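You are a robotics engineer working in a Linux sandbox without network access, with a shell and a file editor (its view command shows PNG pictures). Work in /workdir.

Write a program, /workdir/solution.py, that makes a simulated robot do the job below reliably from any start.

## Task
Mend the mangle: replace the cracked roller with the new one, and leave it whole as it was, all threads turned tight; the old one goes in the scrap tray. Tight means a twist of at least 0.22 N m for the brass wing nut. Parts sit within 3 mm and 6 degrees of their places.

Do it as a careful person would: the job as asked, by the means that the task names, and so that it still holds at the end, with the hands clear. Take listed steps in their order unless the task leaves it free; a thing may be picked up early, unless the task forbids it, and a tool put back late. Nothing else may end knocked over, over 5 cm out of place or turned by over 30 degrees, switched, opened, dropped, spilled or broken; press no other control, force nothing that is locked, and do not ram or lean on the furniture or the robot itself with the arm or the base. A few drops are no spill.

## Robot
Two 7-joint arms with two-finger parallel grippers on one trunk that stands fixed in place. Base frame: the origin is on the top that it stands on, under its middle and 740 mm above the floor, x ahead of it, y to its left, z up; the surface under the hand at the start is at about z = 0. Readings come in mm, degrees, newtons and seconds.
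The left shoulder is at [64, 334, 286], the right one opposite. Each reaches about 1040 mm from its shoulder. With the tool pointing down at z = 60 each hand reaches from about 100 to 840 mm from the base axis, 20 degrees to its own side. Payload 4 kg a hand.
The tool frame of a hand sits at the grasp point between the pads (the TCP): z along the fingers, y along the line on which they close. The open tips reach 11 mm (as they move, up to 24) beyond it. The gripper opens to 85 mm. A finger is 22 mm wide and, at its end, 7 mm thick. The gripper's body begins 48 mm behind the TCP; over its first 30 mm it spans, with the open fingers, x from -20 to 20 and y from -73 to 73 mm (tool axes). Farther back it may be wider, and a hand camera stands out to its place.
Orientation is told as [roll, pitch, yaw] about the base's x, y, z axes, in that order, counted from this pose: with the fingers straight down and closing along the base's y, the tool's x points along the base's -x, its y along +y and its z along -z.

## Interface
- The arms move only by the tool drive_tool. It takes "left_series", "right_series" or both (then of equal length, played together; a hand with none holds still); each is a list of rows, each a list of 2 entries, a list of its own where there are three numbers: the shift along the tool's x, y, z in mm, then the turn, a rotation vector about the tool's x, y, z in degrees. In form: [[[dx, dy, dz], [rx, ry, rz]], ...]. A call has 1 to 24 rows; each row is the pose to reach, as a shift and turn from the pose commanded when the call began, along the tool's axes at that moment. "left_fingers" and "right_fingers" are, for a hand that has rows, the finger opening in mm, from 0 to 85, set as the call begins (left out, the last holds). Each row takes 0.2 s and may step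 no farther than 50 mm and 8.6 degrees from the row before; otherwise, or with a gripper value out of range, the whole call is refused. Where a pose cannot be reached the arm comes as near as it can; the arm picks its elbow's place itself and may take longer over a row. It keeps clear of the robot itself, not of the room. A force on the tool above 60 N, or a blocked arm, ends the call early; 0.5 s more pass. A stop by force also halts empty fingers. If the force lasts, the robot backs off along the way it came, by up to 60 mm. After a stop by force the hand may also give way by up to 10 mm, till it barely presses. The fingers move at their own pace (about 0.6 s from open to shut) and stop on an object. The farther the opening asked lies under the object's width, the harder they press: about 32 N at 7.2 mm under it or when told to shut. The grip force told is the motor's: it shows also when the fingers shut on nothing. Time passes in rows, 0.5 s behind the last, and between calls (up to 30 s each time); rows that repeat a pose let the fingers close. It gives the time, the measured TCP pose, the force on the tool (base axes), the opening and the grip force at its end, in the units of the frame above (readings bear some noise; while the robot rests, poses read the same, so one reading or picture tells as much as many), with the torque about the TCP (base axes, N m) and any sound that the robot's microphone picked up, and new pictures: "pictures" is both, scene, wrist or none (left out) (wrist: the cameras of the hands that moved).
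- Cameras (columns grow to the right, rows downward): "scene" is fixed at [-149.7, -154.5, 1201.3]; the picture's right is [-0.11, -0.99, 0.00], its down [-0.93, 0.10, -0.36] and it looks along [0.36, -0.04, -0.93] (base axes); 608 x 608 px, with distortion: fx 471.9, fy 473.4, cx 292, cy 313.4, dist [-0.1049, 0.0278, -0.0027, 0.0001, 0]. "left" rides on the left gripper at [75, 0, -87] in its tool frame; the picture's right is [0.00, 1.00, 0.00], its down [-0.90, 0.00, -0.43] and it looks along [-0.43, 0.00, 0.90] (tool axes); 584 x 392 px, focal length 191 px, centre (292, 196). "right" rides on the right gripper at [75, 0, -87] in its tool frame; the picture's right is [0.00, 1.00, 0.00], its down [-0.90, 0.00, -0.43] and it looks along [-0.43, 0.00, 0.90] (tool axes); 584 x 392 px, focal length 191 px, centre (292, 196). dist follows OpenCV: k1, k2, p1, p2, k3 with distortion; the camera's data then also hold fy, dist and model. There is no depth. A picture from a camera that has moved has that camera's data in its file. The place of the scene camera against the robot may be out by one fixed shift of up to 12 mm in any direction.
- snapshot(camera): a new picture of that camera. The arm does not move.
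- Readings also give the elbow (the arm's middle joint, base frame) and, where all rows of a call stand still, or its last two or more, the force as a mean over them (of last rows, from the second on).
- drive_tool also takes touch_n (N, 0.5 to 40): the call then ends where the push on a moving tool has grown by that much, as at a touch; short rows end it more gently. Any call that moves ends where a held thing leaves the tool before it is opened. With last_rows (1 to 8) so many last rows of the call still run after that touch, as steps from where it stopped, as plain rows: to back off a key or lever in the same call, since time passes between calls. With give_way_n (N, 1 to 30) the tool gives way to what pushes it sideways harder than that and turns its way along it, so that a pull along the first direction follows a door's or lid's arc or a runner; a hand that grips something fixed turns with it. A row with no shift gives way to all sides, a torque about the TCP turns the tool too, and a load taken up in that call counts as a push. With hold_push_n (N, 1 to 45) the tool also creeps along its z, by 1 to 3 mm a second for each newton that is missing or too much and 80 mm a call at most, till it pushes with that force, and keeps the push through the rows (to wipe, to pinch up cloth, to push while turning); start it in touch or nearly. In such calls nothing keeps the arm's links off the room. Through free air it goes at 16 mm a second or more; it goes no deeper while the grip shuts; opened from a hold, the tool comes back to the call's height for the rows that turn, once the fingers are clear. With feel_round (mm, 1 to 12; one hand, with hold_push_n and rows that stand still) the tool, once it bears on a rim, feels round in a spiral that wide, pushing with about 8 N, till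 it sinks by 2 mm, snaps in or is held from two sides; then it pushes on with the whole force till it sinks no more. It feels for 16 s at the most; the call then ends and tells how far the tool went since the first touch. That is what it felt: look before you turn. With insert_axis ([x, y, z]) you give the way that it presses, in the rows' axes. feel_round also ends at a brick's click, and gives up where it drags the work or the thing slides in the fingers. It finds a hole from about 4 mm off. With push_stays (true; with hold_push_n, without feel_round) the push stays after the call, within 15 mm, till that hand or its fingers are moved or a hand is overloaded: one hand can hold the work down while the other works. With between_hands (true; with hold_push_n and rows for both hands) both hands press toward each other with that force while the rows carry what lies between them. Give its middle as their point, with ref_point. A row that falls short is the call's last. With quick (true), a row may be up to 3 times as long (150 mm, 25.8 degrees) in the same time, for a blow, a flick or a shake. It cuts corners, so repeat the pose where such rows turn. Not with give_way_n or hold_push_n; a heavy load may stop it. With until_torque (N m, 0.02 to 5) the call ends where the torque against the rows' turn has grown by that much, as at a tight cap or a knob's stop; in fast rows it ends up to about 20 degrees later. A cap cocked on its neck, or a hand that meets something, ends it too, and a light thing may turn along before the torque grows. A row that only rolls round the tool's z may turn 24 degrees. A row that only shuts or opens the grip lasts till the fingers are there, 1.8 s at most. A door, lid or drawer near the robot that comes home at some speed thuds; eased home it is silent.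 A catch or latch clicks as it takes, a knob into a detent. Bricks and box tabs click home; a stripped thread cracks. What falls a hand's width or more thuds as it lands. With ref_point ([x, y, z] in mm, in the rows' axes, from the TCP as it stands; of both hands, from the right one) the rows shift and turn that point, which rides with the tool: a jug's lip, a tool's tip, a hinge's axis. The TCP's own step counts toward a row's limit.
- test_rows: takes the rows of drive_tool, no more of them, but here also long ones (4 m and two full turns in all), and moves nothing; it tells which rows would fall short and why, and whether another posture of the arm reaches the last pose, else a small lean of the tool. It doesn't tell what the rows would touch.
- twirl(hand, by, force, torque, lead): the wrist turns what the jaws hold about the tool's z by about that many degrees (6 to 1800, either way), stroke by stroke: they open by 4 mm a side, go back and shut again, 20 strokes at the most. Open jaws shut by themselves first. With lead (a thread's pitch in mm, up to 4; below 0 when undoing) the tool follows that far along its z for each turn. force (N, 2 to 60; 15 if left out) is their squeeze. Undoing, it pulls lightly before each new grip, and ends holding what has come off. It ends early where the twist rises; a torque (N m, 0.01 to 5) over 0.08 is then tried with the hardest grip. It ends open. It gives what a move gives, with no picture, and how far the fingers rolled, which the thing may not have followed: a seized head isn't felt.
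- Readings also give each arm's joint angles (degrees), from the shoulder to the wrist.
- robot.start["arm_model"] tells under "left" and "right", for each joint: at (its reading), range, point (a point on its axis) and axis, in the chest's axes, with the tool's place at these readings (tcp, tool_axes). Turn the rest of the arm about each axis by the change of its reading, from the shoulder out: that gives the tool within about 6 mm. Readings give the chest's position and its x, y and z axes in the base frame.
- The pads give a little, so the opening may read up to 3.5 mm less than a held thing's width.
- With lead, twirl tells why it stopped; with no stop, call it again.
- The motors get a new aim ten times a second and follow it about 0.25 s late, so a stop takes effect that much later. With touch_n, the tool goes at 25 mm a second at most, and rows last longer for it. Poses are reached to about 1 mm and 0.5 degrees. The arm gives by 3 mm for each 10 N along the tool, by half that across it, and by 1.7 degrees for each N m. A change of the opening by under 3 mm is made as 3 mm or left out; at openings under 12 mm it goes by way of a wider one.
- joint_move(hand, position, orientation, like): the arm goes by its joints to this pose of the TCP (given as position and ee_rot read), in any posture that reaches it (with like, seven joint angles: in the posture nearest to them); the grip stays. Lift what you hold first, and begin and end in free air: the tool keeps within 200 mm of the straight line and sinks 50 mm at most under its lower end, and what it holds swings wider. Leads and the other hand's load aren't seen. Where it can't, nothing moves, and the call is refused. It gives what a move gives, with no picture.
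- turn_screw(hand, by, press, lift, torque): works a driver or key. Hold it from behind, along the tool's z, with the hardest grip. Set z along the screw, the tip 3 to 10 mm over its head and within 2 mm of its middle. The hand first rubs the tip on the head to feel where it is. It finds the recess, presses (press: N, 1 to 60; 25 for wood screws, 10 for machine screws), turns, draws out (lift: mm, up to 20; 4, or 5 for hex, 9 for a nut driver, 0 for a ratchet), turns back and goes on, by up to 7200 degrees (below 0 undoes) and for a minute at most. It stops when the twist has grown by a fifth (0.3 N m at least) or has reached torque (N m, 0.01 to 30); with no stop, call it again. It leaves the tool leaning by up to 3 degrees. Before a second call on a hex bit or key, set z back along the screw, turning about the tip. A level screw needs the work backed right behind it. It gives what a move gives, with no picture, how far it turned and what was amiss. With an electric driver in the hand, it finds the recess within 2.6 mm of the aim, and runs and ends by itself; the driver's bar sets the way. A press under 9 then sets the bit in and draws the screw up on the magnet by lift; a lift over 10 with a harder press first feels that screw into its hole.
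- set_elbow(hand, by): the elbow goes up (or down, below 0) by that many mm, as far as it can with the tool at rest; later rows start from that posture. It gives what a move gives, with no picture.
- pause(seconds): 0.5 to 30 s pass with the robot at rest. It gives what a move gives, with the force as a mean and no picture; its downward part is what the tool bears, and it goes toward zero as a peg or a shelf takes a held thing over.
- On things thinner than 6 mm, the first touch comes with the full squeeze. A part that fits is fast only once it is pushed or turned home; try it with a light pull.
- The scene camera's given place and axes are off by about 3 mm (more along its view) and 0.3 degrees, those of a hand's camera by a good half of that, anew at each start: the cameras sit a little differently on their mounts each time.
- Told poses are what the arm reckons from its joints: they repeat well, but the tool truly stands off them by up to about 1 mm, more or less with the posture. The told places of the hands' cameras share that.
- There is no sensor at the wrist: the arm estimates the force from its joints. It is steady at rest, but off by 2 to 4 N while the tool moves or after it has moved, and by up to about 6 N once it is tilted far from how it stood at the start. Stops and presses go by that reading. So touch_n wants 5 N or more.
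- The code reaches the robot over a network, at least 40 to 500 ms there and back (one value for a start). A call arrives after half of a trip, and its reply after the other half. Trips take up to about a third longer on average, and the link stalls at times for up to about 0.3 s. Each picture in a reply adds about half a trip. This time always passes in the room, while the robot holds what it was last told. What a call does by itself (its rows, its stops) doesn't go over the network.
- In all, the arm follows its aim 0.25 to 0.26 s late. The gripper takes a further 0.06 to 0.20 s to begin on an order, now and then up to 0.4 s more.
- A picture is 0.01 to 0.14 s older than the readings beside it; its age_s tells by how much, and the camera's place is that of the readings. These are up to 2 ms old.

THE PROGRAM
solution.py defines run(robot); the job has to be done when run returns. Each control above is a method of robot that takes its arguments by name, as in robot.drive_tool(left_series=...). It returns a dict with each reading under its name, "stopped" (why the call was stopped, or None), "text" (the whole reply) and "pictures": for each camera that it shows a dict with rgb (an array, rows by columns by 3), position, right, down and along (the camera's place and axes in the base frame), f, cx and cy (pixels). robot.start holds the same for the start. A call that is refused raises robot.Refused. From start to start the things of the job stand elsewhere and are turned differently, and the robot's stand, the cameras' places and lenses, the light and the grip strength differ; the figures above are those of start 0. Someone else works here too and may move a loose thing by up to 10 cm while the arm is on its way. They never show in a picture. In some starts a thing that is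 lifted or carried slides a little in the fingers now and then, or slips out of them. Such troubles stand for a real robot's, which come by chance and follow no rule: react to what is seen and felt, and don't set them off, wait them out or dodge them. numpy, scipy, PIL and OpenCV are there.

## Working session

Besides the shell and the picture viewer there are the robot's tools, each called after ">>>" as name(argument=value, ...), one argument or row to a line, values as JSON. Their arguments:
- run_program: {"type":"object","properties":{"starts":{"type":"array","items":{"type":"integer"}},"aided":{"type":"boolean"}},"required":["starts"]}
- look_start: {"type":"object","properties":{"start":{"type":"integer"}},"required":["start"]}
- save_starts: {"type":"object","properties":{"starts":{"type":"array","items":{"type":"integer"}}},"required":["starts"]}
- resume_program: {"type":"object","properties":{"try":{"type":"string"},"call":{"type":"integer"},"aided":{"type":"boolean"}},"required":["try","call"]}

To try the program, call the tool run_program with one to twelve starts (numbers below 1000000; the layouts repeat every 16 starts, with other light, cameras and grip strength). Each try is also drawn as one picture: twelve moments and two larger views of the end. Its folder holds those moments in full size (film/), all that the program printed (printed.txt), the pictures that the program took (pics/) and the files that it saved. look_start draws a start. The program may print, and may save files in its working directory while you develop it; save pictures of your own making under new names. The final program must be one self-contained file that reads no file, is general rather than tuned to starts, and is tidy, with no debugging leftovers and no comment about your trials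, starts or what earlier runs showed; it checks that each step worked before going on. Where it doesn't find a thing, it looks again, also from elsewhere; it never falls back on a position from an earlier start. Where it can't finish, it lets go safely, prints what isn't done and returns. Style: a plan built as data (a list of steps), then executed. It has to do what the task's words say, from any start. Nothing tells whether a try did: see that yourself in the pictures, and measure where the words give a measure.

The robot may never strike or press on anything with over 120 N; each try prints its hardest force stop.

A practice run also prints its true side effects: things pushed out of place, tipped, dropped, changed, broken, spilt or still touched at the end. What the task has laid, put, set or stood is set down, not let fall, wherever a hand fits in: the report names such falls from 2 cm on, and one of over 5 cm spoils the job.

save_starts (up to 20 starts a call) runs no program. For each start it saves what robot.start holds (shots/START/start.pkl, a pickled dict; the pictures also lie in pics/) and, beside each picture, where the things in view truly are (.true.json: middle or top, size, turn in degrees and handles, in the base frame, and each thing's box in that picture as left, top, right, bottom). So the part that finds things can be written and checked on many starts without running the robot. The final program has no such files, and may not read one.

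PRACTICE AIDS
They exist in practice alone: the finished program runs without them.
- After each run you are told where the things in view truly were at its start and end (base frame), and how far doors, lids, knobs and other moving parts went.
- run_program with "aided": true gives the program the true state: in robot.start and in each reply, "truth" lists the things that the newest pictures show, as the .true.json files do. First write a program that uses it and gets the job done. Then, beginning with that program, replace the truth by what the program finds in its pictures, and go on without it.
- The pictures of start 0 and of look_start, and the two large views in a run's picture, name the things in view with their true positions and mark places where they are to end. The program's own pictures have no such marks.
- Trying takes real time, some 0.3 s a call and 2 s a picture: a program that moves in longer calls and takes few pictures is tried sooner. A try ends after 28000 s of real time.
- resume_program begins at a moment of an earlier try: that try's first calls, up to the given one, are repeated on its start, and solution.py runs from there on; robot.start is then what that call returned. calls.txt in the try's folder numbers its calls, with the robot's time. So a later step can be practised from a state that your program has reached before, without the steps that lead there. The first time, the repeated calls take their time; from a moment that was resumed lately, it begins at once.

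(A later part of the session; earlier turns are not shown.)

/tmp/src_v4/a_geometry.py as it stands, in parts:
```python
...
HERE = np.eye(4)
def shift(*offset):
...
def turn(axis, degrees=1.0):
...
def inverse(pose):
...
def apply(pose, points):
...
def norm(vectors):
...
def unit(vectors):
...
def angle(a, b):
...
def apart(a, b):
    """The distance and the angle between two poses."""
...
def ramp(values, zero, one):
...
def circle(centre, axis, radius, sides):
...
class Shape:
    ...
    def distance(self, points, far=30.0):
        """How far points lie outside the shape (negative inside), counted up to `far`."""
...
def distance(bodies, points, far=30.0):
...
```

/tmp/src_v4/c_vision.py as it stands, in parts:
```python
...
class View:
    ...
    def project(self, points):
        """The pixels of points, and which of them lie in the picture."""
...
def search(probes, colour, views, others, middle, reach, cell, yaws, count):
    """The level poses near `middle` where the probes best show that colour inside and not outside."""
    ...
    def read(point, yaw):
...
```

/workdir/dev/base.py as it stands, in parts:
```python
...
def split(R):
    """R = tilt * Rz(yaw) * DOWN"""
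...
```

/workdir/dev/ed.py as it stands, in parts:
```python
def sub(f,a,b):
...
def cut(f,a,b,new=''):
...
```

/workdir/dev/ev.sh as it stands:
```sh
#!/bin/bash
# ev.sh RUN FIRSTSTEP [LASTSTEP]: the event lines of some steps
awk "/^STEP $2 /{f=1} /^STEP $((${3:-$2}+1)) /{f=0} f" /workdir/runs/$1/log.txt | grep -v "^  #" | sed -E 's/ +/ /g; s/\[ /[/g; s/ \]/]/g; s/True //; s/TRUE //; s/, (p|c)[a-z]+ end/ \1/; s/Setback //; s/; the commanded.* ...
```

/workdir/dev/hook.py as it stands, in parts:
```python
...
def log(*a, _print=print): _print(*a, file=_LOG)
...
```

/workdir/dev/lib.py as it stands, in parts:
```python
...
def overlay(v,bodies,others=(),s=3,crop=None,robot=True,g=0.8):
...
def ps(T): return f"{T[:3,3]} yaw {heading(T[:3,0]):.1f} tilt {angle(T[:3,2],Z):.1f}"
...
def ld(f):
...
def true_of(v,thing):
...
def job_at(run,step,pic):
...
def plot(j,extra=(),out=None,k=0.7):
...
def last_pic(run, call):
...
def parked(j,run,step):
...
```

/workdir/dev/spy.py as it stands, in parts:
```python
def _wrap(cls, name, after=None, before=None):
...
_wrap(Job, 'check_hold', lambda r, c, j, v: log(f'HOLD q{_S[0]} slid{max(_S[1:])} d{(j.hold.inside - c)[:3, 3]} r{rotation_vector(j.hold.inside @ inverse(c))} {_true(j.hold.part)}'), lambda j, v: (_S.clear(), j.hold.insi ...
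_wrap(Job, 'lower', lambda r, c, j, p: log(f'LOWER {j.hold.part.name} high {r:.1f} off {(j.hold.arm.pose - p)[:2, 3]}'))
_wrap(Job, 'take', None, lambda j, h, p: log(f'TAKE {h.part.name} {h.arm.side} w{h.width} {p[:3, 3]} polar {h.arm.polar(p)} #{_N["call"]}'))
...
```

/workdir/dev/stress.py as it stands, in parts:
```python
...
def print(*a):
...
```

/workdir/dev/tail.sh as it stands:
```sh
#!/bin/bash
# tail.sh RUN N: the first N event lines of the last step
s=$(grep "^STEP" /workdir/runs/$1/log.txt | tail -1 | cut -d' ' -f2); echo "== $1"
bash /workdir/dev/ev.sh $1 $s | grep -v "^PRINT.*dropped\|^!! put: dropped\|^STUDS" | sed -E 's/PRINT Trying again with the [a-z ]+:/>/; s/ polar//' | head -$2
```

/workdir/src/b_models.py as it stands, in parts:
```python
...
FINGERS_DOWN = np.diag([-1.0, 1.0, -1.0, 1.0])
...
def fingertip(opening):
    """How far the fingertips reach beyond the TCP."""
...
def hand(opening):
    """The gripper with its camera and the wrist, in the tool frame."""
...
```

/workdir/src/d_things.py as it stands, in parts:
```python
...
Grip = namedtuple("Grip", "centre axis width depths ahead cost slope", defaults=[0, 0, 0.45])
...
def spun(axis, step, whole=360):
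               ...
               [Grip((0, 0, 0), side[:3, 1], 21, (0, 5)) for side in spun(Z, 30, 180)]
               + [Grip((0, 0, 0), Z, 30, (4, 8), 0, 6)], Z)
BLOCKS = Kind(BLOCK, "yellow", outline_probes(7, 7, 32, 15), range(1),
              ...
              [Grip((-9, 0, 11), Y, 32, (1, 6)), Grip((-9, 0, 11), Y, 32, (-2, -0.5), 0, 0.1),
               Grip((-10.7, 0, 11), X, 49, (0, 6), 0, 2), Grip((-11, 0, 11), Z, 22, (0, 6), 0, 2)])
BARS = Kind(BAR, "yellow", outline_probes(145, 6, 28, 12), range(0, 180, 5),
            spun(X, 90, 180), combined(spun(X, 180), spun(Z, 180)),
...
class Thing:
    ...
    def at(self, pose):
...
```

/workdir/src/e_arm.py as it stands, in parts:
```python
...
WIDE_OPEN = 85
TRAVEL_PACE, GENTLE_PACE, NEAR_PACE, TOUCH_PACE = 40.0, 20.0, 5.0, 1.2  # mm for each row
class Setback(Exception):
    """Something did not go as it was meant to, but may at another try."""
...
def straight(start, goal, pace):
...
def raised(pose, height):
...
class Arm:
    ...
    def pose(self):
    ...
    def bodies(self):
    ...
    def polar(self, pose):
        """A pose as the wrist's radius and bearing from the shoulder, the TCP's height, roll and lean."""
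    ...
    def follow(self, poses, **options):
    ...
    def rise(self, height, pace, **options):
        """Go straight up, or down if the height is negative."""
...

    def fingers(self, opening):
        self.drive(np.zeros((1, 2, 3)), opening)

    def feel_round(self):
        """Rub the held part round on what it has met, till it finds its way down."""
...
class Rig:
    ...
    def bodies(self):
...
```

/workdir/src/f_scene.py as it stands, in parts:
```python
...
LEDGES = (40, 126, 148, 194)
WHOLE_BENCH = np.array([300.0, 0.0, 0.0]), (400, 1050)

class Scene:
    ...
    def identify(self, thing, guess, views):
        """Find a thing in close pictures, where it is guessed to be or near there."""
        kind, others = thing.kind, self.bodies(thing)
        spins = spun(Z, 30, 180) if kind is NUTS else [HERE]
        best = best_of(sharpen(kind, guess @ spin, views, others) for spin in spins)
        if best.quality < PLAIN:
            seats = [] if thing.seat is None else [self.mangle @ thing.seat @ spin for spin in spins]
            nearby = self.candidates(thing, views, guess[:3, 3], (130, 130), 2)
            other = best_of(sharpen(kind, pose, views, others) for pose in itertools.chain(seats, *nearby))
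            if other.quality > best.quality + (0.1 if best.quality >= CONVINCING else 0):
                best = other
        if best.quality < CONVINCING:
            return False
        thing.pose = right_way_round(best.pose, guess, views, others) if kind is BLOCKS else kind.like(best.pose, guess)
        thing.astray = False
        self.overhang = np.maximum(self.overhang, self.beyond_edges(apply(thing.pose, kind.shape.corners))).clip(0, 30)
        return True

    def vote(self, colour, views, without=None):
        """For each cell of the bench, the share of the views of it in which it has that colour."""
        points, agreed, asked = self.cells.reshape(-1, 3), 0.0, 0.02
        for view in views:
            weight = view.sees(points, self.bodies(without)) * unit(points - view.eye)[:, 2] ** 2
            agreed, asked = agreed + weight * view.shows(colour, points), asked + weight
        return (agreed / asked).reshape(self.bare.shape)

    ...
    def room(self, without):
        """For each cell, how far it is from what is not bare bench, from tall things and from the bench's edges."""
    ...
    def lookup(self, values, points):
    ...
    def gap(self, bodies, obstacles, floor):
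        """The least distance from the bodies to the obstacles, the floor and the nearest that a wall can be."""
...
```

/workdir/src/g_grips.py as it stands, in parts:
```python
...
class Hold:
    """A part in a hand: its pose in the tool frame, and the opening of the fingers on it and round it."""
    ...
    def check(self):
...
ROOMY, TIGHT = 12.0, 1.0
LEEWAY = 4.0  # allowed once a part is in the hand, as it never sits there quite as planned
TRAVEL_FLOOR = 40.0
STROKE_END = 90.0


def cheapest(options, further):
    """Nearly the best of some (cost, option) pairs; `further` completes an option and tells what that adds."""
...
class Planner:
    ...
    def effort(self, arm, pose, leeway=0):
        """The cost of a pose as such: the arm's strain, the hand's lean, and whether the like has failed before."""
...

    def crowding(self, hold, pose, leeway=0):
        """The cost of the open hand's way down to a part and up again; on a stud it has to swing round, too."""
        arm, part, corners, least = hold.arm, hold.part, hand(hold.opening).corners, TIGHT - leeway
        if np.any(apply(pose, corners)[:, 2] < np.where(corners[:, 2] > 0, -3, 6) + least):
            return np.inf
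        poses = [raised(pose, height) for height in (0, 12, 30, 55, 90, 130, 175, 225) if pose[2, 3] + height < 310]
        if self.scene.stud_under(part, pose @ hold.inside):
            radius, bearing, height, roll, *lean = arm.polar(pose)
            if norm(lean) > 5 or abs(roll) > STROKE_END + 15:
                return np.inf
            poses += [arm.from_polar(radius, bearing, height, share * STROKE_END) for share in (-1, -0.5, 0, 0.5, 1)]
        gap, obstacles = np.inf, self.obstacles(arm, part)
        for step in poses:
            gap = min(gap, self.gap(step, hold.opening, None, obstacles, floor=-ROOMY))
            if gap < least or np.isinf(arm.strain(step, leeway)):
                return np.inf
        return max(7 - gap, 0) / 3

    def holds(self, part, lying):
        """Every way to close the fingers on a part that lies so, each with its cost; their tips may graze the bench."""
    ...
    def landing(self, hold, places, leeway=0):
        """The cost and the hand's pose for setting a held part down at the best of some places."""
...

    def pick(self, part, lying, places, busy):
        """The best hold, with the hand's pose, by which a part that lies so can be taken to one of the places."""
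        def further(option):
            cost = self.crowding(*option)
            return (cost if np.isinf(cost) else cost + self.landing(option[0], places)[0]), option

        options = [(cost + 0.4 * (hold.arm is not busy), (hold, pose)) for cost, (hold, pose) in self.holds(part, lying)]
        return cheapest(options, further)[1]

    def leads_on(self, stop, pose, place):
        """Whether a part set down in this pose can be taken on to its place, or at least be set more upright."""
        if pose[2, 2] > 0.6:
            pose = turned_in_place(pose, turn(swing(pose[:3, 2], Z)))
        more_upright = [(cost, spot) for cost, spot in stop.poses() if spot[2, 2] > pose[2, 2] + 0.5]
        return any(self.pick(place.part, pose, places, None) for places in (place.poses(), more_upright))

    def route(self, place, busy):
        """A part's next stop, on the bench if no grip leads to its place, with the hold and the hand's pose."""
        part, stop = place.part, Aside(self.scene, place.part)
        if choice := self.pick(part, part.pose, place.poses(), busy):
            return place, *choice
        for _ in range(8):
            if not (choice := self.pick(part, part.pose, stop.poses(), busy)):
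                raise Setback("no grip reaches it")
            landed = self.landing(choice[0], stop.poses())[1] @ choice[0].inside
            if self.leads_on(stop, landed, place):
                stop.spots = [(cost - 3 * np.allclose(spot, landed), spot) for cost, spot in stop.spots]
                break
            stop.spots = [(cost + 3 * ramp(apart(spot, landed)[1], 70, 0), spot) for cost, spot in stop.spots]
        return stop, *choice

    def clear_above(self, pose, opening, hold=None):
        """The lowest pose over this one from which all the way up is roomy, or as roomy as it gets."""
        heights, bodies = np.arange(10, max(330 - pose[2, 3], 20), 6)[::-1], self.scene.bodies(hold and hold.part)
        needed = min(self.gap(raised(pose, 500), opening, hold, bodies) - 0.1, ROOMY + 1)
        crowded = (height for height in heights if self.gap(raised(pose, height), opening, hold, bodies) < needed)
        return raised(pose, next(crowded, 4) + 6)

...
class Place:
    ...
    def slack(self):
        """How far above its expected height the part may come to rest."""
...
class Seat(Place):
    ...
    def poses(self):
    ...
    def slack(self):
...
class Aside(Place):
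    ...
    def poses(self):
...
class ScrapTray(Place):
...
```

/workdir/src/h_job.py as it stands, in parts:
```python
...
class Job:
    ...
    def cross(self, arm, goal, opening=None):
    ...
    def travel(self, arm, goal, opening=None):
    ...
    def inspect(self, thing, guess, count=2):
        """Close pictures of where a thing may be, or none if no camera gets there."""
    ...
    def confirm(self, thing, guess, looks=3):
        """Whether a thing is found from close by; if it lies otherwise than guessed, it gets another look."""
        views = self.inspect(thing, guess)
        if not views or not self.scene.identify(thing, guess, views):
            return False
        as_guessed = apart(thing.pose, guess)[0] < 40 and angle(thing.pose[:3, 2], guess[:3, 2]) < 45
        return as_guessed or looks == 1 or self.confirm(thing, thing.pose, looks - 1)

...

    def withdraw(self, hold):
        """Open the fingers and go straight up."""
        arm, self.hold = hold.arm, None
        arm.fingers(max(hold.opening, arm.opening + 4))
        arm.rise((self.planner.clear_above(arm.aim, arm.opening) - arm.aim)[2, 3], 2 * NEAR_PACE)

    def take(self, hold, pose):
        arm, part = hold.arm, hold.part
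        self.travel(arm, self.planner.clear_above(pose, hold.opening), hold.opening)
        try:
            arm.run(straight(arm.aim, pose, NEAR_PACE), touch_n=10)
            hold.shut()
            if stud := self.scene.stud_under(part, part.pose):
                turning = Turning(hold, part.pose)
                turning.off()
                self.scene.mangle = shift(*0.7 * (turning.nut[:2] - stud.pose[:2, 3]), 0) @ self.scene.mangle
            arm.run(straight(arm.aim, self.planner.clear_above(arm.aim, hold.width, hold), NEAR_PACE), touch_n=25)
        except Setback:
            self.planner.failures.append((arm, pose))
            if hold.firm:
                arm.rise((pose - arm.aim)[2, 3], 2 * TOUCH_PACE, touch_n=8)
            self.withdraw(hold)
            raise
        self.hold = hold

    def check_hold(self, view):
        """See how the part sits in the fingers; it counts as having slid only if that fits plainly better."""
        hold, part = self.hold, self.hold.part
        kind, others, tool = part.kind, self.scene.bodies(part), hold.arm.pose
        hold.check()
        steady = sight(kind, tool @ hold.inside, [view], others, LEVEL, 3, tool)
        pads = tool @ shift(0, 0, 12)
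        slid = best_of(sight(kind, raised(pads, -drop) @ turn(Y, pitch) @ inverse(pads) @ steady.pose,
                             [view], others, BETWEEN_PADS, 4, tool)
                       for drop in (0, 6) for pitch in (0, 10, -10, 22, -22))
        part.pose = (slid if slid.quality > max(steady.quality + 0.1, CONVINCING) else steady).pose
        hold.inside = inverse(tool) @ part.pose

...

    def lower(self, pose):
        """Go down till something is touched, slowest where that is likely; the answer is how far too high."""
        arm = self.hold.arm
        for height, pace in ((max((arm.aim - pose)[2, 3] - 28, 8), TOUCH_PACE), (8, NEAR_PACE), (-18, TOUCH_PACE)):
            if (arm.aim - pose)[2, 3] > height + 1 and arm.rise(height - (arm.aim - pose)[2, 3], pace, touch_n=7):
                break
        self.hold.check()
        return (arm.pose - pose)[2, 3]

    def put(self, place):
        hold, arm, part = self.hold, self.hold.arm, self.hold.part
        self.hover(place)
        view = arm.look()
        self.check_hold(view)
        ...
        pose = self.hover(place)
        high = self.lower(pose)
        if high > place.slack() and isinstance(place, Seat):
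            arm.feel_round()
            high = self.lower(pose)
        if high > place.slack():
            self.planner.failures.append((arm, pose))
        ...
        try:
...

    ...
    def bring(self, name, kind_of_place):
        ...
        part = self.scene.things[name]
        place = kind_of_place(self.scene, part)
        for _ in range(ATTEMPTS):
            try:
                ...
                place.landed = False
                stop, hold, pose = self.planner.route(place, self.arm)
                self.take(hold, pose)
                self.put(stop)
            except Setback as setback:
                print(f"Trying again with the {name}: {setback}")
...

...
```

```bash
cd /workdir; for r in 6 7; do bash dev/tail.sh 032_start$r 12 | cut -c1-120; done; bash dev/tail.sh 032_start8 40 | cut -c1-120
```

```text
== 032_start6
STEP 6 take off the spring p #250 t425.3 cpu28
ID spring p q0.61 max0.61 n1 [244.3 -110. 163.] yaw 89.9 tilt 0.0 err [-0.7 -1. 0.] yaw -90.0 tilt 0
TAKE spring p right w21 [244.3 -110. 181.8] [286.9 50.1 181.8 39.8 0. -0.] #263
PUT spring p Aside #269
DROP spring p at [286.1 -89.6 243.8]
ID spring p False q0.05 max0.2 n12 [319.8 -77.3 49.4] yaw 90.2 tilt 0.0 err [-248.2 -124.3 39.4] yaw -30.0 tilt 90
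ID spring p False q0.0 max0.18 n12 [319.8 -77.3 49.4] yaw 90.2 tilt 0.0 err [-248.2 -124.3 39.4] yaw -30.0 tilt 90
ID spring p False q0.33 max0.33 n12 [319.8 -77.3 49.4] yaw 90.2 tilt 0.0 err [-248.2 -124.3 39.4] yaw -30.0 tilt 90
ID spring p False q0.2 max0.21 n12 [319.8 -77.3 49.4] yaw 90.2 tilt 0.0 err [-248.2 -124.3 39.4] yaw -30.0 tilt 90
ID spring p False q0.07 max0.25 n12 [319.8 -77.3 49.4] yaw 90.2 tilt 0.0 err [-248.2 -124.3 39.4] yaw -30.0 tilt 90
ID spring p False q0.16 max0.16 n12 [319.8 -77.3 49.4] yaw 90.2 tilt 0.0 err [74.8 313.7 -113.6] yaw -90.0 tilt 0
ID spring p False q0.23 max0.24 n12 [319.8 -77.3 49.4] yaw 90.2 tilt 0.0 err [-248.2 -124.3 39.4] yaw -30.0 tilt 90
== 032_start7
STEP 10 lay the cracked roller in the scrap tray #413 t702.8 cpu57
ID scrap tray q0.62 max0.62 n1 [120.2 -559.2 0.] yaw 0.3 tilt 0.0 err [0.2 0.8 0.] yaw -90.0 tilt 0
ID cracked roller q0.66 max0.66 n1 [195.2 -200. 125.5] yaw 90.3 tilt 0.0 err [0.2 0. -0.5] yaw -90.0 tilt 0
TAKE cracked roller right w45 [195.2 -190. 136.8] [236.1 55.2 136.8 35.2 -5.8 8.2] #433
PUT cracked roller ScrapTray #438
DROP cracked roller at [217.7 -189.1 231.2]
ID scrap tray q0.6 max0.6 n3 [120. -560.2 0.] yaw 0.3 tilt 0.0 err [0. -0.2 0.] yaw -90.0 tilt 0
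ID cracked roller False q0.16 max0.21 n3 [247.3 -202.3 28.5] yaw 82.0 tilt 0.0 err [30.3 -1.3 -103.5] yaw -93.0 tilt 9
ID cracked roller False q0.12 max0.22 n4 [247.3 -202.3 28.5] yaw 82.0 tilt 0.0 err [30.3 -1.3 -103.5] yaw -93.0 tilt 9
!! locate: Lost the cracked roller is nowhere to be seen
PRINT Stopped: the cracked roller is nowhere to be seen. Not done: lay the cracked roller in the scrap tray; fit the new
== 032_start8
STEP 13 refit the block p #609 t1207.4 cpu148
ID block p False q0.3 max0.32 n12 [417.1 -132.9 -4.2] yaw 80.9 tilt 0.0 err [65.5 35.6 -9.2] yaw -50.0 tilt 90
ID block p q0.4 max0.4 n12 [416.4 -128.2 -4.7] yaw 80.5 tilt 4.8 err [65.4 39.8 -10.] yaw -50.0 tilt 90
TAKE block p right w32 [417.6 -137.8 36.4] [425.4 26.2 36.4 54.4 2.7 3.7] #633
!! take: the fingers shut to 0 mm, not 32 mm
> the fingers shut to 0 mm, not 32 mm
ID block p q0.12 max0.39 n12 [391. -147.2 14.] yaw -96.5 tilt 82.9 err [53.1 41.1 -0.3] yaw -50.0 tilt 90
ID block p False q0.06 max0.25 n12 [391. -147.2 14.] yaw -96.5 tilt 82.9 err [53.1 41.1 -0.3] yaw -50.0 tilt 90
ID block p q0.27 max0.38 n12 [397.9 -126. -2.6] yaw 83.4 tilt 8.1 err [48. 41.7 -8.2] yaw -50.0 tilt 90
TAKE block p left w32 [401.4 -136. 37.6] [606.4 -50.9 37.6 -45.3 -5.4 5.5] #669
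!! take: the fingers shut to 0 mm, not 32 mm
> the fingers shut to 0 mm, not 32 mm
ID block p q0.08 max0.42 n12 [380.8 -125.5 -4.6] yaw 88.3 tilt 0.0 err [40.5 40.8 -9.6] yaw -62.0 tilt 90
> no grip reaches it
ID block p False q0.31 max0.32 n12 [380.8 -125.5 -4.6] yaw 88.3 tilt 0.0 err [40.5 40.8 -9.6] yaw -62.0 tilt 90
ID block p q0.43 max0.43 n12 [380. -125.9 1.2] yaw 87.8 tilt 8.6 err [40. 38.9 -5.4] yaw -62.0 tilt 90
TAKE block p right w32 [381. -140.5 38.5] [359.2 22.1 38.5 65.8 10.2 -1.7] #711
!! take: stopped in row 9 (right hand): the held thing left the tool
> stopped in row 9 (right hand): the held thing left the tool
ID block p q0.39 max0.39 n12 [377.6 -125.2 -3.9] yaw 88.3 tilt 11.1 err [39.4 41.1 -9.] yaw -63.0 tilt 90
TAKE block p right w32 [383.8 -138.4 36.8] [404.2 19.7 36.8 -112.4 13.4 6.6] #730
!! take: the fingers shut to 0 mm, not 32 mm
> the fingers shut to 0 mm, not 32 mm
ID block p q0.08 max0.43 n12 [324.6 -189.8 16.] yaw -76.4 tilt 90.0 err [-0.2 -0.8 0.] yaw -76.0 tilt 90
ID block p False q0.28 max0.28 n12 [324.6 -189.8 16.] yaw -76.4 tilt 90.0 err [-0.2 -0.8 0.] yaw -76.0 tilt 90
ID block p False q0.3 max0.3 n7 [324.6 -189.8 16.] yaw -76.4 tilt 90.0 err [-0.2 -0.8 0.] yaw -76.0 tilt 90
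ID block p q0.44 max0.44 n12 [371.9 -417.2 1.9] yaw -87.8 tilt 9.8 err [178.4 -25. -125.9] yaw -89.0 tilt 0
TAKE block p right w32 [374.3 -402.5 39.2] [338.9 -3.1 39.2 -85. -10.4 4.] #772
!! take: the fingers shut to 0 mm, not 32 mm
> the fingers shut to 0 mm, not 32 mm
ID block p False q0.28 max0.29 n12 [371.9 -417.2 1.9] yaw -87.8 tilt 9.8 err [178.4 -25. -125.9] yaw -89.0 tilt 0
ID block p False q0.09 max0.28 n12 [371.9 -417.2 1.9] yaw -87.8 tilt 9.8 err [178.4 -25. -125.9] yaw -89.0 tilt 0
ID block p q0.38 max0.4 n12 [369.7 -129.1 0.] yaw 88.3 tilt 0.0 err [36.4 36.2 -5.] yaw -77.0 tilt 90
> no grip reaches it
ID block p q0.39 max0.43 n12 [369.6 -129. 0.] yaw 88.5 tilt 0.0 err [36.3 36.3 -5.] yaw -77.0 tilt 90
> no grip reaches it
ID block p q0.32 max0.44 n12 [324.1 -190.1 16.] yaw -77.0 tilt 90.0 err [-0.6 -1.2 0.] yaw -77.0 tilt 90
ID block p q0.36 max0.36 n12 [325.2 -190.7 14.1] yaw -77.2 tilt 90.0 err [0.6 -1.9 -1.9] yaw -77.0 tilt 90
> no grip reaches it
ID block p q0.35 max0.35 n12 [325.3 -190.7 14.1] yaw -77.0 tilt 90.0 err [0.6 -1.8 -1.9] yaw -77.0 tilt 90
```

```bash
cd /workdir; cat > /tmp/e1.py <<'E'
exec(open('/workdir/dev/lib.py').read())
ims=[]
for run,step,name in (('032_start3',12,'block, crank end'),('032_start5',15,'spring, plain end'),('032_start10',18,'wing nut, plain end'),('032_start8',13,'block, plain end')):
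    j=job_at(run,step,last_pic(run,9999)); parked(j,run,step); S,P=j.scene,j.planner; part=S.things[name]
    H=list(P.holds(part,part.pose)); ok=[(c,h,p) for c,(h,p) in H if np.isfinite(c) and np.isfinite(P.crowding(h,p))]
    st=Aside(S,part); ok2=[x for x in ok[:40] if np.isfinite(P.landing(x[1],st.poses())[0])]
    print(run,ps(part.pose),len(H),len(ok),len(ok2),S.walls.round(1).tolist(),[(h.width,round(angle(p[:3,2],-Z))) for c,h,p in ok[:8]])
    ims.append(plot(j,[part.at(part.pose)],k=0.42))
cv2.imwrite('/tmp/p.png',np.vstack([np.hstack(ims[:2]),np.hstack(ims[2:])])[...,::-1])
E
python /tmp/e1.py
```

```text
032_start3 [ 540.23 -676.85   16.  ] yaw 172.9 tilt 90.0 176 0 0 [[0.0, 1.0, -396.3], [-0.0, -1.0, -995.7], [1.0, -0.0, -594.4]] []
032_start5 [317.18 169.19  10.5 ] yaw 139.1 tilt 90.0 176 0 0 [[-0.0, 1.0, -394.8], [0.0, -1.0, -1001.2], [1.0, 0.0, -545.8]] []
032_start10 [386.6  -30.17   8.84] yaw 62.5 tilt 89.7 136 0 0 [[-0.0, 1.0, -444.7], [0.0, -1.0, -951.3], [1.0, 0.0, -596.3]] []
032_start8 [ 324.56 -189.27   16.  ] yaw -77.0 tilt 90.0 176 0 0 [[0.0, 1.0, -445.7], [-0.0, -1.0, -954.3], [1.0, -0.0, -548.3]] []
```

View /tmp/p.png

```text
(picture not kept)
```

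```bash
cd /workdir; cat > /tmp/e3.py <<'E'
exec(open('/workdir/dev/lib.py').read())
ims=[]
for run,step,name in (('032_start3',12,'block, crank end'),('032_start5',15,'spring, plain end'),('032_start10',18,'wing nut, plain end')):
    n=last_pic(run,9999); j=job_at(run,step,n); v=ld(run+'/'+n); part=j.scene.things[name]
    c=np.clip(v.project(part.pose[:3,3])[0].round().astype(int),100,[484,292])
    ims.append(overlay(v,j.scene.clutter,s=2,crop=(c[0]-100,c[1]-100,c[0]+100,c[1]+100)))
for run,step,pt in (('032_start6',6,[568,47,10]),('032_start7',10,[217,-201,132]),('032_start8',13,[333,-176,16])):
    best=None
    first=int(re.search(r'STEP %d .*?PIC v(\d+)'%step,open(f'/workdir/runs/{run}/log.txt').read(),re.S)[1])
    for f in sorted(glob.glob(f'/workdir/runs/{run}/v*.pkl'))[first+6:]:
        v=ld(f); px,ins=v.project(np.array(pt,float))
        if ins and v.side!='scene' and 30<px[1]<300 and 60<px[0]<520 and (best is None or norm(v.eye-pt)<best[0]): best=(norm(v.eye-pt),v,px,f)
    _,v,px,f=best; print(f,v.eye); c=np.clip(px.round().astype(int),133,[451,259]); im=v.rgb.copy(); cv2.circle(im,tuple(map(int,px)),22,(255,0,255),1)
    ims.append(cv2.resize(im[c[1]-133:c[1]+133,c[0]-133:c[0]+133],(400,400)))
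cv2.imwrite('/tmp/p.png',np.vstack([np.hstack(ims[:3]),np.hstack(ims[3:])])[...,::-1])
E
python /tmp/e3.py
```

```text
/workdir/runs/032_start6/v076.pkl [338.83 -40.02 172.9 ]
/workdir/runs/032_start7/v063.pkl [ 220.59 -138.89  212.66]
/workdir/runs/032_start8/v106.pkl [ 339.96 -164.54  169.75]
```

View /tmp/p.png

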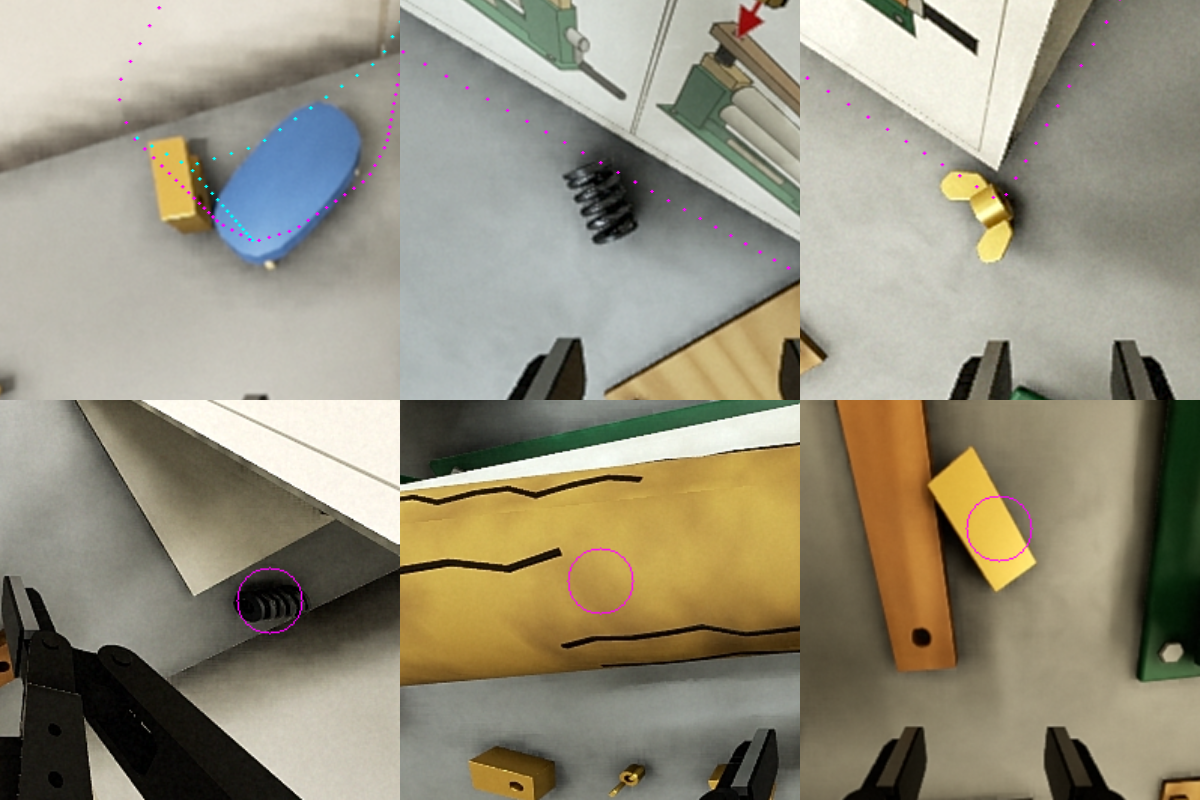

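```bash
cd /workdir; cp -r src /tmp/src_v5; cat > /tmp/ed4.py <<'E'
exec(open('/workdir/dev/ed.py').read())
D,E_,F,G,H='src/d_things.py','src/e_arm.py','src/f_scene.py','src/g_grips.py','src/h_job.py'
# more grips
sub(D,'''               + [Grip((0, 0, 0), Z, 30, (4, 8), 0, 6)], Z)''','''               + [Grip((0, 0, 0), Z, 30, (4, 8), 0, 6)] + [Grip((0, 0, z), Y, 21, (3, 6), 0, 5) for z in (9, -9)], Z)''')
sub(D,'''Grip((-11, 0, 11), Z, 22, (0, 6), 0, 2)])''','''Grip((-11, 0, 11), Z, 22, (0, 6), 0, 2)]
              + [Grip((x, 0, 11), axis, width, (0, 6), 0, 7) for x in (-30, 8) for axis, width in ((Y, 32), (Z, 22))])''')
# daring
sub(G,'''        arm, part, corners, least = hold.arm, hold.part, hand(hold.opening).corners, TIGHT - leeway
''','''        arm, part, corners, least = hold.arm, hold.part, hand(hold.opening).corners, TIGHT - leeway
''')
sub(G,'''    def crowding(self, hold, pose, leeway=0):
        """The cost of the open hand's way down to a part and up again; on a stud it has to swing round, too."""''','''    def crowding(self, hold, pose, leeway=0, daring=0):
        """The cost of the open hand's way down to a part and up again; on a stud it has to swing round, too.

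        The models of the clutter are generous, so a hand that feels its way may go `daring` mm into them.
        """''')
sub(G,'''            if gap < least or np.isinf''','''            if gap < least - daring or np.isinf''')
sub(G,'''        return max(7 - gap, 0) / 3
''','''        return max(7 - gap, 0) / 3 + max(least - gap, 0)
''')
sub(G,'''    def pick(self, part, lying, places, busy):''','''    def pick(self, part, lying, places, busy=None, daring=0):''')
sub(G,'''            cost = self.crowding(*option)
''','''            cost = self.crowding(*option, daring=daring)
''')
sub(G,'''self.pick(place.part, pose, places, None)''','''self.pick(place.part, pose, places)''')
sub(G,'''    def route(self, place, busy):''','''    def route(self, place, busy, daring):''')
sub(G,'''place.poses(), busy):''','''place.poses(), busy, daring):''')
sub(G,'''stop.poses(), busy)):
                raise Setback("no grip reaches it")''','''stop.poses(), busy, daring)):
                return None''')
sub(G,'''    def clear_above(self''','''    def ways_out(self, part):
        """The shifts along the bench that bring a part farther into the open, each with its cost."""
        scene, kind = self.scene, part.kind
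        rooms, others, outline = scene.room(part), scene.bodies(part) + scene.trunk, apply(part.pose, kind.shape.corners)
        for way in (DRAG_LENGTH * side[:3, 0] for side in spun(Z, 15)):
            gaps = [scene.gap([part.at(shift(share * way) @ part.pose)], others, -30) for share in np.linspace(0, 1, 8)]
            if min(gaps) > min(gaps[0] - 1, TIGHT) and scene.lookup(scene.top, outline + way).all():
                rolling = 0 if kind.round_about is None else norm(np.cross(unit(way), part.pose[:3, :3] @ kind.round_about))
                yield 2 * rolling + sum(3 * ramp(scene.lookup(room, outline + way).min(), 100, 0) for room in rooms), way

    def drag(self, part):
        """The arm, the pose in which its shut fingertips bear on a part, and the shift that draws it into the open."""
        corners = apply(part.pose, part.kind.shape.corners)
        top, options = shift(*corners.mean(0)[:2], corners[:, 2].max()), []
        ways = sorted(self.ways_out(part), key=lambda pair: pair[0])[:3]
        for arm, side, tilt in itertools.product(self.rig.arms, spun(Z, 15), range(-45, 46, 15)):
            pose = top @ side @ FINGERS_DOWN @ turn(Y, tilt) @ shift(11 * np.sign(tilt), 0, -fingertip(0))
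            options += [(cost + self.effort(arm, pose), (Hold(arm, part, HERE, 0, 0), pose, way)) for cost, way in ways]

        def further(option):
            hold, pose, way = option
            return max(self.crowding(hold, shift(share * way) @ pose, LEEWAY) for share in (0, 0.5, 1)), option

        return cheapest(options, further)[1]

    def clear_above(self''')
sub(G,'''"""The arm, the pose in which its shut fingertips bear on a part,''','''"""A hold with shut fingers, the pose in which their tips bear on a part,''')
sub(G,'''STROKE_END = 90.0
''','''STROKE_END = 90.0
DRAG_LENGTH = 55.0
''')
sub(H,'''            self.planner.failures.append((arm, pose))
            if hold.firm:''','''            self.planner.failures.append((arm, pose))
            part.astray = True
            if hold.firm:''')
sub(H,'''    def check_hold(self''','''    def drag(self, part):
        """Draw a part that no grip reaches into the open, with the tips of the shut fingers."""
        if not (choice := self.planner.drag(part)):
            raise Setback("no grip reaches it")
        hold, pose, way = choice
        arm = hold.arm
        self.travel(arm, self.planner.clear_above(pose, 0), 0)
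        try:
            if self.lower(arm, pose) < 10:
                pressing = raised(arm.aim, -2.5)
                arm.follow([pressing] + straight(pressing, shift(way) @ pressing, NEAR_PACE), touch_n=30)
                part.pose = shift(way) @ part.pose
        finally:
            self.planner.failures.append((arm, pose))
            self.rise_clear(arm)
            arm.fingers(WIDE_OPEN / 2)

    def check_hold(self''')
cut(H,'''    def withdraw(self''','''    def take(self''','''    def rise_clear(self, arm):
        arm.rise((self.planner.clear_above(arm.aim, arm.opening) - arm.aim)[2, 3], 2 * NEAR_PACE)

    def withdraw(self, hold):
        self.hold = None
        hold.arm.fingers(max(hold.opening, hold.arm.opening + 4))
        self.rise_clear(hold.arm)

''')
# lower becomes a move of the arm
cut(H,'''    def lower(self, pose):''','''    def put(self''')
sub(E_,'''    def fingers(self''','''    def lower(self, pose):
        """Go down toward a pose till something is touched, slowest where that is likely; the answer is how far too high."""
        for height, pace in ((max((self.aim - pose)[2, 3] - 28, 8), TOUCH_PACE), (8, NEAR_PACE), (-18, TOUCH_PACE)):
            if (self.aim - pose)[2, 3] > height + 1 and self.rise(height - (self.aim - pose)[2, 3], pace, touch_n=7):
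                break
        return (self.pose - pose)[2, 3]

    def fingers(self''')
sub(H,'''self.lower(arm, pose) < 10''','''arm.lower(pose) < 10''')
sub(H,'''        high = self.lower(pose)
        if high > place.slack() and isinstance(place, Seat):
            arm.feel_round()
            high = self.lower(pose)
''','''        high = arm.lower(pose)
        if high > place.slack() and isinstance(place, Seat) and hold.firm:
            arm.feel_round()
            high = arm.lower(pose)
        hold.check()
''')
sub(H,'''        place = kind_of_place(self.scene, part)
''','''        place, daring = kind_of_place(self.scene, part), 0
''')
sub(H,'''                stop, hold, pose = self.planner.route(place, self.arm)
                self.take(hold, pose)
                self.put(stop)
''','''                if choice := self.planner.route(place, self.arm, daring):
                    stop, hold, pose = choice
                    self.take(hold, pose)
                    daring = 0
                    self.put(stop)
                else:
                    daring = min(daring + 4, 16)
                    self.drag(part)
''')
# finding
sub(F,'''            seats = [] if thing.seat is None else [self.mangle @ thing.seat @ spin for spin in spins]
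''','''            slips = ASKEW if thing.astray and not kind.small else spins
            seats = [] if thing.seat is None else [self.mangle @ thing.seat @ slip for slip in slips]
''')
sub(F,'''WHOLE_BENCH =''','''ASKEW = [shift(0, side, 0) @ turn([0, dip, yaw]) for side, dip, yaw in itertools.product((0, 22, -22), (0, 9, -9), (0, 7, -7))]
WHOLE_BENCH =''')
sub(F,'''    def vote(self''','''    def identify_neighbours(self, part, guess, views):
        """Find again the things round a fallen part, as it may have knocked them aside."""
        for thing in self.things.values():
            if (thing is not part and thing.pose is not None and thing.pose[2, 3] < 50
                    and thing.kind.shape.distance(apply(inverse(thing.pose), guess[None, :3, 3]), 80.0) < 80):
                self.identify(thing, thing.pose, views)

    def vote(self''')
sub(H,'''        views = self.inspect(thing, guess)
        if not views or''','''        views = self.inspect(thing, guess)
        if views and thing.astray:
            self.scene.identify_neighbours(thing, guess, views)
        if not views or''')
sub('dev/spy.py','''_wrap(Job, 'lower', lambda r, c, j, p: log(f'LOWER {j.hold.part.name} high {r:.1f} off {(j.hold.arm.pose - p)[:2, 3]}'))''','''_wrap(Arm, 'lower', lambda r, c, a, p: log(f'LOWER high {r:.1f} off {(a.pose - p)[:2, 3]}'))
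_wrap(Planner, 'drag', lambda r, c, p, t: log(f'DRAG {t.name}', r and (r[0].arm.side, r[0].arm.polar(r[1]), r[2])))''')
E
python /tmp/ed4.py; cat > /tmp/e1.py <<'E'
exec(open('/workdir/dev/lib.py').read())
for run,step,name in (('032_start3',12,'block, crank end'),('032_start5',15,'spring, plain end'),('032_start10',18,'wing nut, plain end'),('032_start8',13,'block, plain end')):
    n=last_pic(run,9999); j=job_at(run,step,n); parked(j,run,step); S,P=j.scene,j.planner; part=S.things[name]
    V=[ld(f'{run}/v{int(n[1:])-k:03d}') for k in (0,1)]; old={k:t.pose for k,t in S.things.items()}; t=time.time(); S.identify_neighbours(part,part.pose,V)
    print(run,[(k,np.round(apart(old[k],x.pose)),true_of(V[0],x)) for k,x in S.things.items() if x.pose is not old[k]],f'{time.time()-t:.1f}s')
    t=time.time(); d=P.drag(part); print('  drag',d and (d[0].arm.side,d[0].arm.polar(d[1]),d[2]),f'{time.time()-t:.1f}s')
    for dare in (0,4,8,12,16):
        t=time.time(); r=P.route(Seat(S,part),j.arm,dare)
        if r: print('  ',dare,type(r[0]).__name__,r[1].width,r[1].opening,r[1].arm.polar(r[2]),f'{time.time()-t:.1f}s'); break
run='032_start7'; L=re.findall(r'PIC (v\d+)',open(f'/workdir/runs/{run}/log.txt').read().split('DROP cracked')[1])
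for k in (2,4):
    j=job_at(run,10,L[k]); S=j.scene; part=S.things['cracked roller']; part.astray=True; V=[ld(f'{run}/{x}') for x in L[k:k+2]]; t=time.time()
    print(L[k],V[0].eye,S.identify(part,part.pose if k==2 else S.mangle@part.seat,V),ps(part.pose),true_of(V[0],part),f'{time.time()-t:.1f}s')
    parked(j,run,10); r=j.planner.route(ScrapTray(S,part),j.arm,0); print(r and (type(r[0]).__name__,r[1].arm.polar(r[2])))
E
python /tmp/e1.py
```

```text
032_start3 [] 0.0s
  drag ('right', array([370.03, -37.13,  56.82,   7.13,   5.59, -44.65]), array([-27.5 ,  47.63,   0.  ])) 2.8s
   16 Aside 22 31 [391.72 -51.44  27.39  44.32  34.94 -35.77] 13.2s
032_start5 [] 0.0s
  drag ('left', array([303.42, -32.05,  45.08, -87.95,   0.  ,  -0.  ]), array([-53.13, -14.24,   0.  ])) 0.2s
   0 Seat 21 30 [314.64  73.95  22.52 -24.82 -20.99 -45.38] 0.6s
032_start10 [] 0.0s
  drag ('left', array([478.6 , -48.16,  40.99, -71.84,   0.  ,  -0.  ]), array([-14.24, -53.13,   0.  ])) 1.2s
   8 Aside 40 49 [423.02  58.67  23.81  93.93 -20.02  -0.35] 10.1s
032_start8 [('pressure bar', array([20.,  8.]), 'err [-0.17  0.47 -0.6 ] yaw -92.0 tilt 0')] 0.8s
  drag ('left', array([575.24, -61.69,  56.1 , -88.31,   0.  ,  -0.  ]), array([ 0., 55.,  0.])) 0.3s
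   0 Aside 49 69 [259.54  32.87  30.5  -19.82  -3.39  -9.41] 9.6s
v062 [ 231.8  -260.12  211.84] True [ 217.15 -200.77  131.37] yaw 86.9 tilt 0.1 err [ 0.15  0.23 -0.63] yaw -93.0 tilt 9 3.3s
('ScrapTray', array([251.02,  50.21, 142.7 ,  36.65,  -5.97,   8.02]))
v064 [ 180.8  -258.05  308.73] True [ 217.79 -200.41  131.38] yaw 86.8 tilt 0.2 err [ 0.79  0.59 -0.62] yaw -93.0 tilt 9 3.9s
('ScrapTray', array([251.76,  50.14, 142.71,  36.65,  -5.97,   8.02]))
```

```bash
cd /workdir; wc -l src/*.py; ls runs | tail -20; cat dev/build.py; cat dev/mock.py | head -80
```

```text
  214 src/a_geometry.py
   78 src/b_models.py
  228 src/c_vision.py
  159 src/d_things.py
  248 src/e_arm.py
  192 src/f_scene.py
  337 src/g_grips.py
  403 src/h_job.py
 1859 total
025_start6
025_start7
025_start8
026_start2
027_start34
028_start34
029_start34
031_start27
032_start0
032_start1
032_start10
032_start11
032_start13
032_start2
032_start3
032_start5
032_start6
032_start7
032_start8
032_start9
import glob,sys
s=''.join(open(f).read() for f in sorted(glob.glob('/workdir/src/*.py'))).rstrip()+'\n'
for f in sys.argv[1:]: s+='\n\n'+open('/workdir/dev/'+f+'.py').read()
compile(s,'solution.py','exec'); open('/workdir/solution.py','w').write(s); print(s.count('\n'),'lines')
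"""python dev/mock.py LAYOUT [slip chance]: runs solution.py's logic on a kinematic stand-in with perfect vision."""
import sys,os,pickle,random
os.environ['OPENBLAS_NUM_THREADS']='1'
s=int(sys.argv[1]); slip=float(sys.argv[2]) if len(sys.argv)>2 else 0
os.makedirs(f'/tmp/mock{s}',exist_ok=True); os.chdir(f'/tmp/mock{s}'); random.seed(s)
exec(compile(open('/workdir/solution.py').read(),'/workdir/solution.py','exec'))
P=pickle.load(open(f'/workdir/runs/011_start{s}/v001.pkl','rb')); P['rgb']=cv2.imdecode(P['rgb'],1)
def fit(b,pose,*a): return Fit(pose,.7,100)
def _sight(k,pose,*a): return Sighting(.7,pose)
if '_S' not in globals(): sight=_sight
D=pickle.load(open(f'/tmp/scene{s}.pkl','rb'))
def fm(S,v):
    S.mangle=D[0]
    for n,p in D[1].items(): S.things[n].pose=p
    return True
def mb(S,v): S.clutter=[Body(LEAFLET_STAND if c is None else Shape([c]),p) for c,p in D[2]]; S.walls,S.bare,S.top=D[3:]
Scene.find_mangle=fm; Scene.map_bench=mb; Scene.find_leaflet=lambda *a:0; Scene.candidates=lambda S,t,*a:[[t.pose]]
def up(name):
    f=sys._getframe()
    while f:
        if f.f_code.co_name==name: return f.f_locals
        f=f.f_back
class R:
    class Refused(Exception): pass
    start=P['readings']; rd=dict(start); n=0
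    def snapshot(s,camera): return {'pictures':{camera:P}}
    def test_rows(s,**k): return {'text':'','left hand would fall short':random.random()<slip,'right hand would fall short':random.random()<slip}
    def set_elbow(s,**k): return dict(s.rd,stopped=None,text='')
    def joint_move(s,hand,position,orientation,like): s.rd[hand+'_position']=position; s.rd[hand+'_ee_rot']=orientation; return dict(s.rd,stopped=None,text='')
    def drive_tool(s,**k):
        side='left' if 'left_series' in k else 'right'; rd=s.rd; s.n+=1
        T=shift(rd[side+'_position']); T[:3,:3]=Rotation.from_euler('xyz',rd[side+'_ee_rot'],degrees=True).as_matrix(); T=T0=T@FINGERS_DOWN; stop=None
        rows=k[side+'_series']; assert 1<=len(rows)<=24,len(rows)
        for d,r in rows:
            N=T0@shift(d)@turn(r); l,a=apart(T,N); assert l<=50 and a<=(24 if norm(np.array(r[:2]))<1e-6 else 8.6),(l,a); T=N; rd['clock']=round(rd['clock']+max(.2,l/25*('touch_n' in k)),1)
            if (L:=up('lower')) and T[2,3]<L['pose'][2,3]: stop='touch'; break
        rd['clock']+=.7; tq=0
        if (L:=up('on')) and L['self'].nut[2]<=NUT_Z+.01: tq=.6*bool(up('tighten')); stop='torque' if 'until_torque' in k else None
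        if side+'_fingers' in k: rd[side+'_grip_width']=k[side+'_fingers'] or (up('shut')['self'].width if up('shut') else 0)
        elif (up('hover') or up('take')) and not up('off') and random.random()<slip: rd[side+'_grip_width']=0; stop='left the tool'
        rd[side+'_position']=T[:3,3].round(1).tolist(); rd[side+'_ee_rot']=Rotation.from_matrix((T@FINGERS_DOWN)[:3,:3]).as_euler('xyz',degrees=True).round(1).tolist()
        a=[a for a in up('drive')['self'].rig.arms if a.side==side][0]; rd[side+'_elbow']=a.elbow(T).tolist(); rd[side+'_joint angles']=[0]*6+[a.roll_sign*a.polar(T)[3]]
        rd[side+'_ft_torque']=[0,0,tq]
        return dict(rd,stopped=stop,text='')
r=R(); run(r); print(r.n,'calls',round(r.rd['clock']),'s')
```

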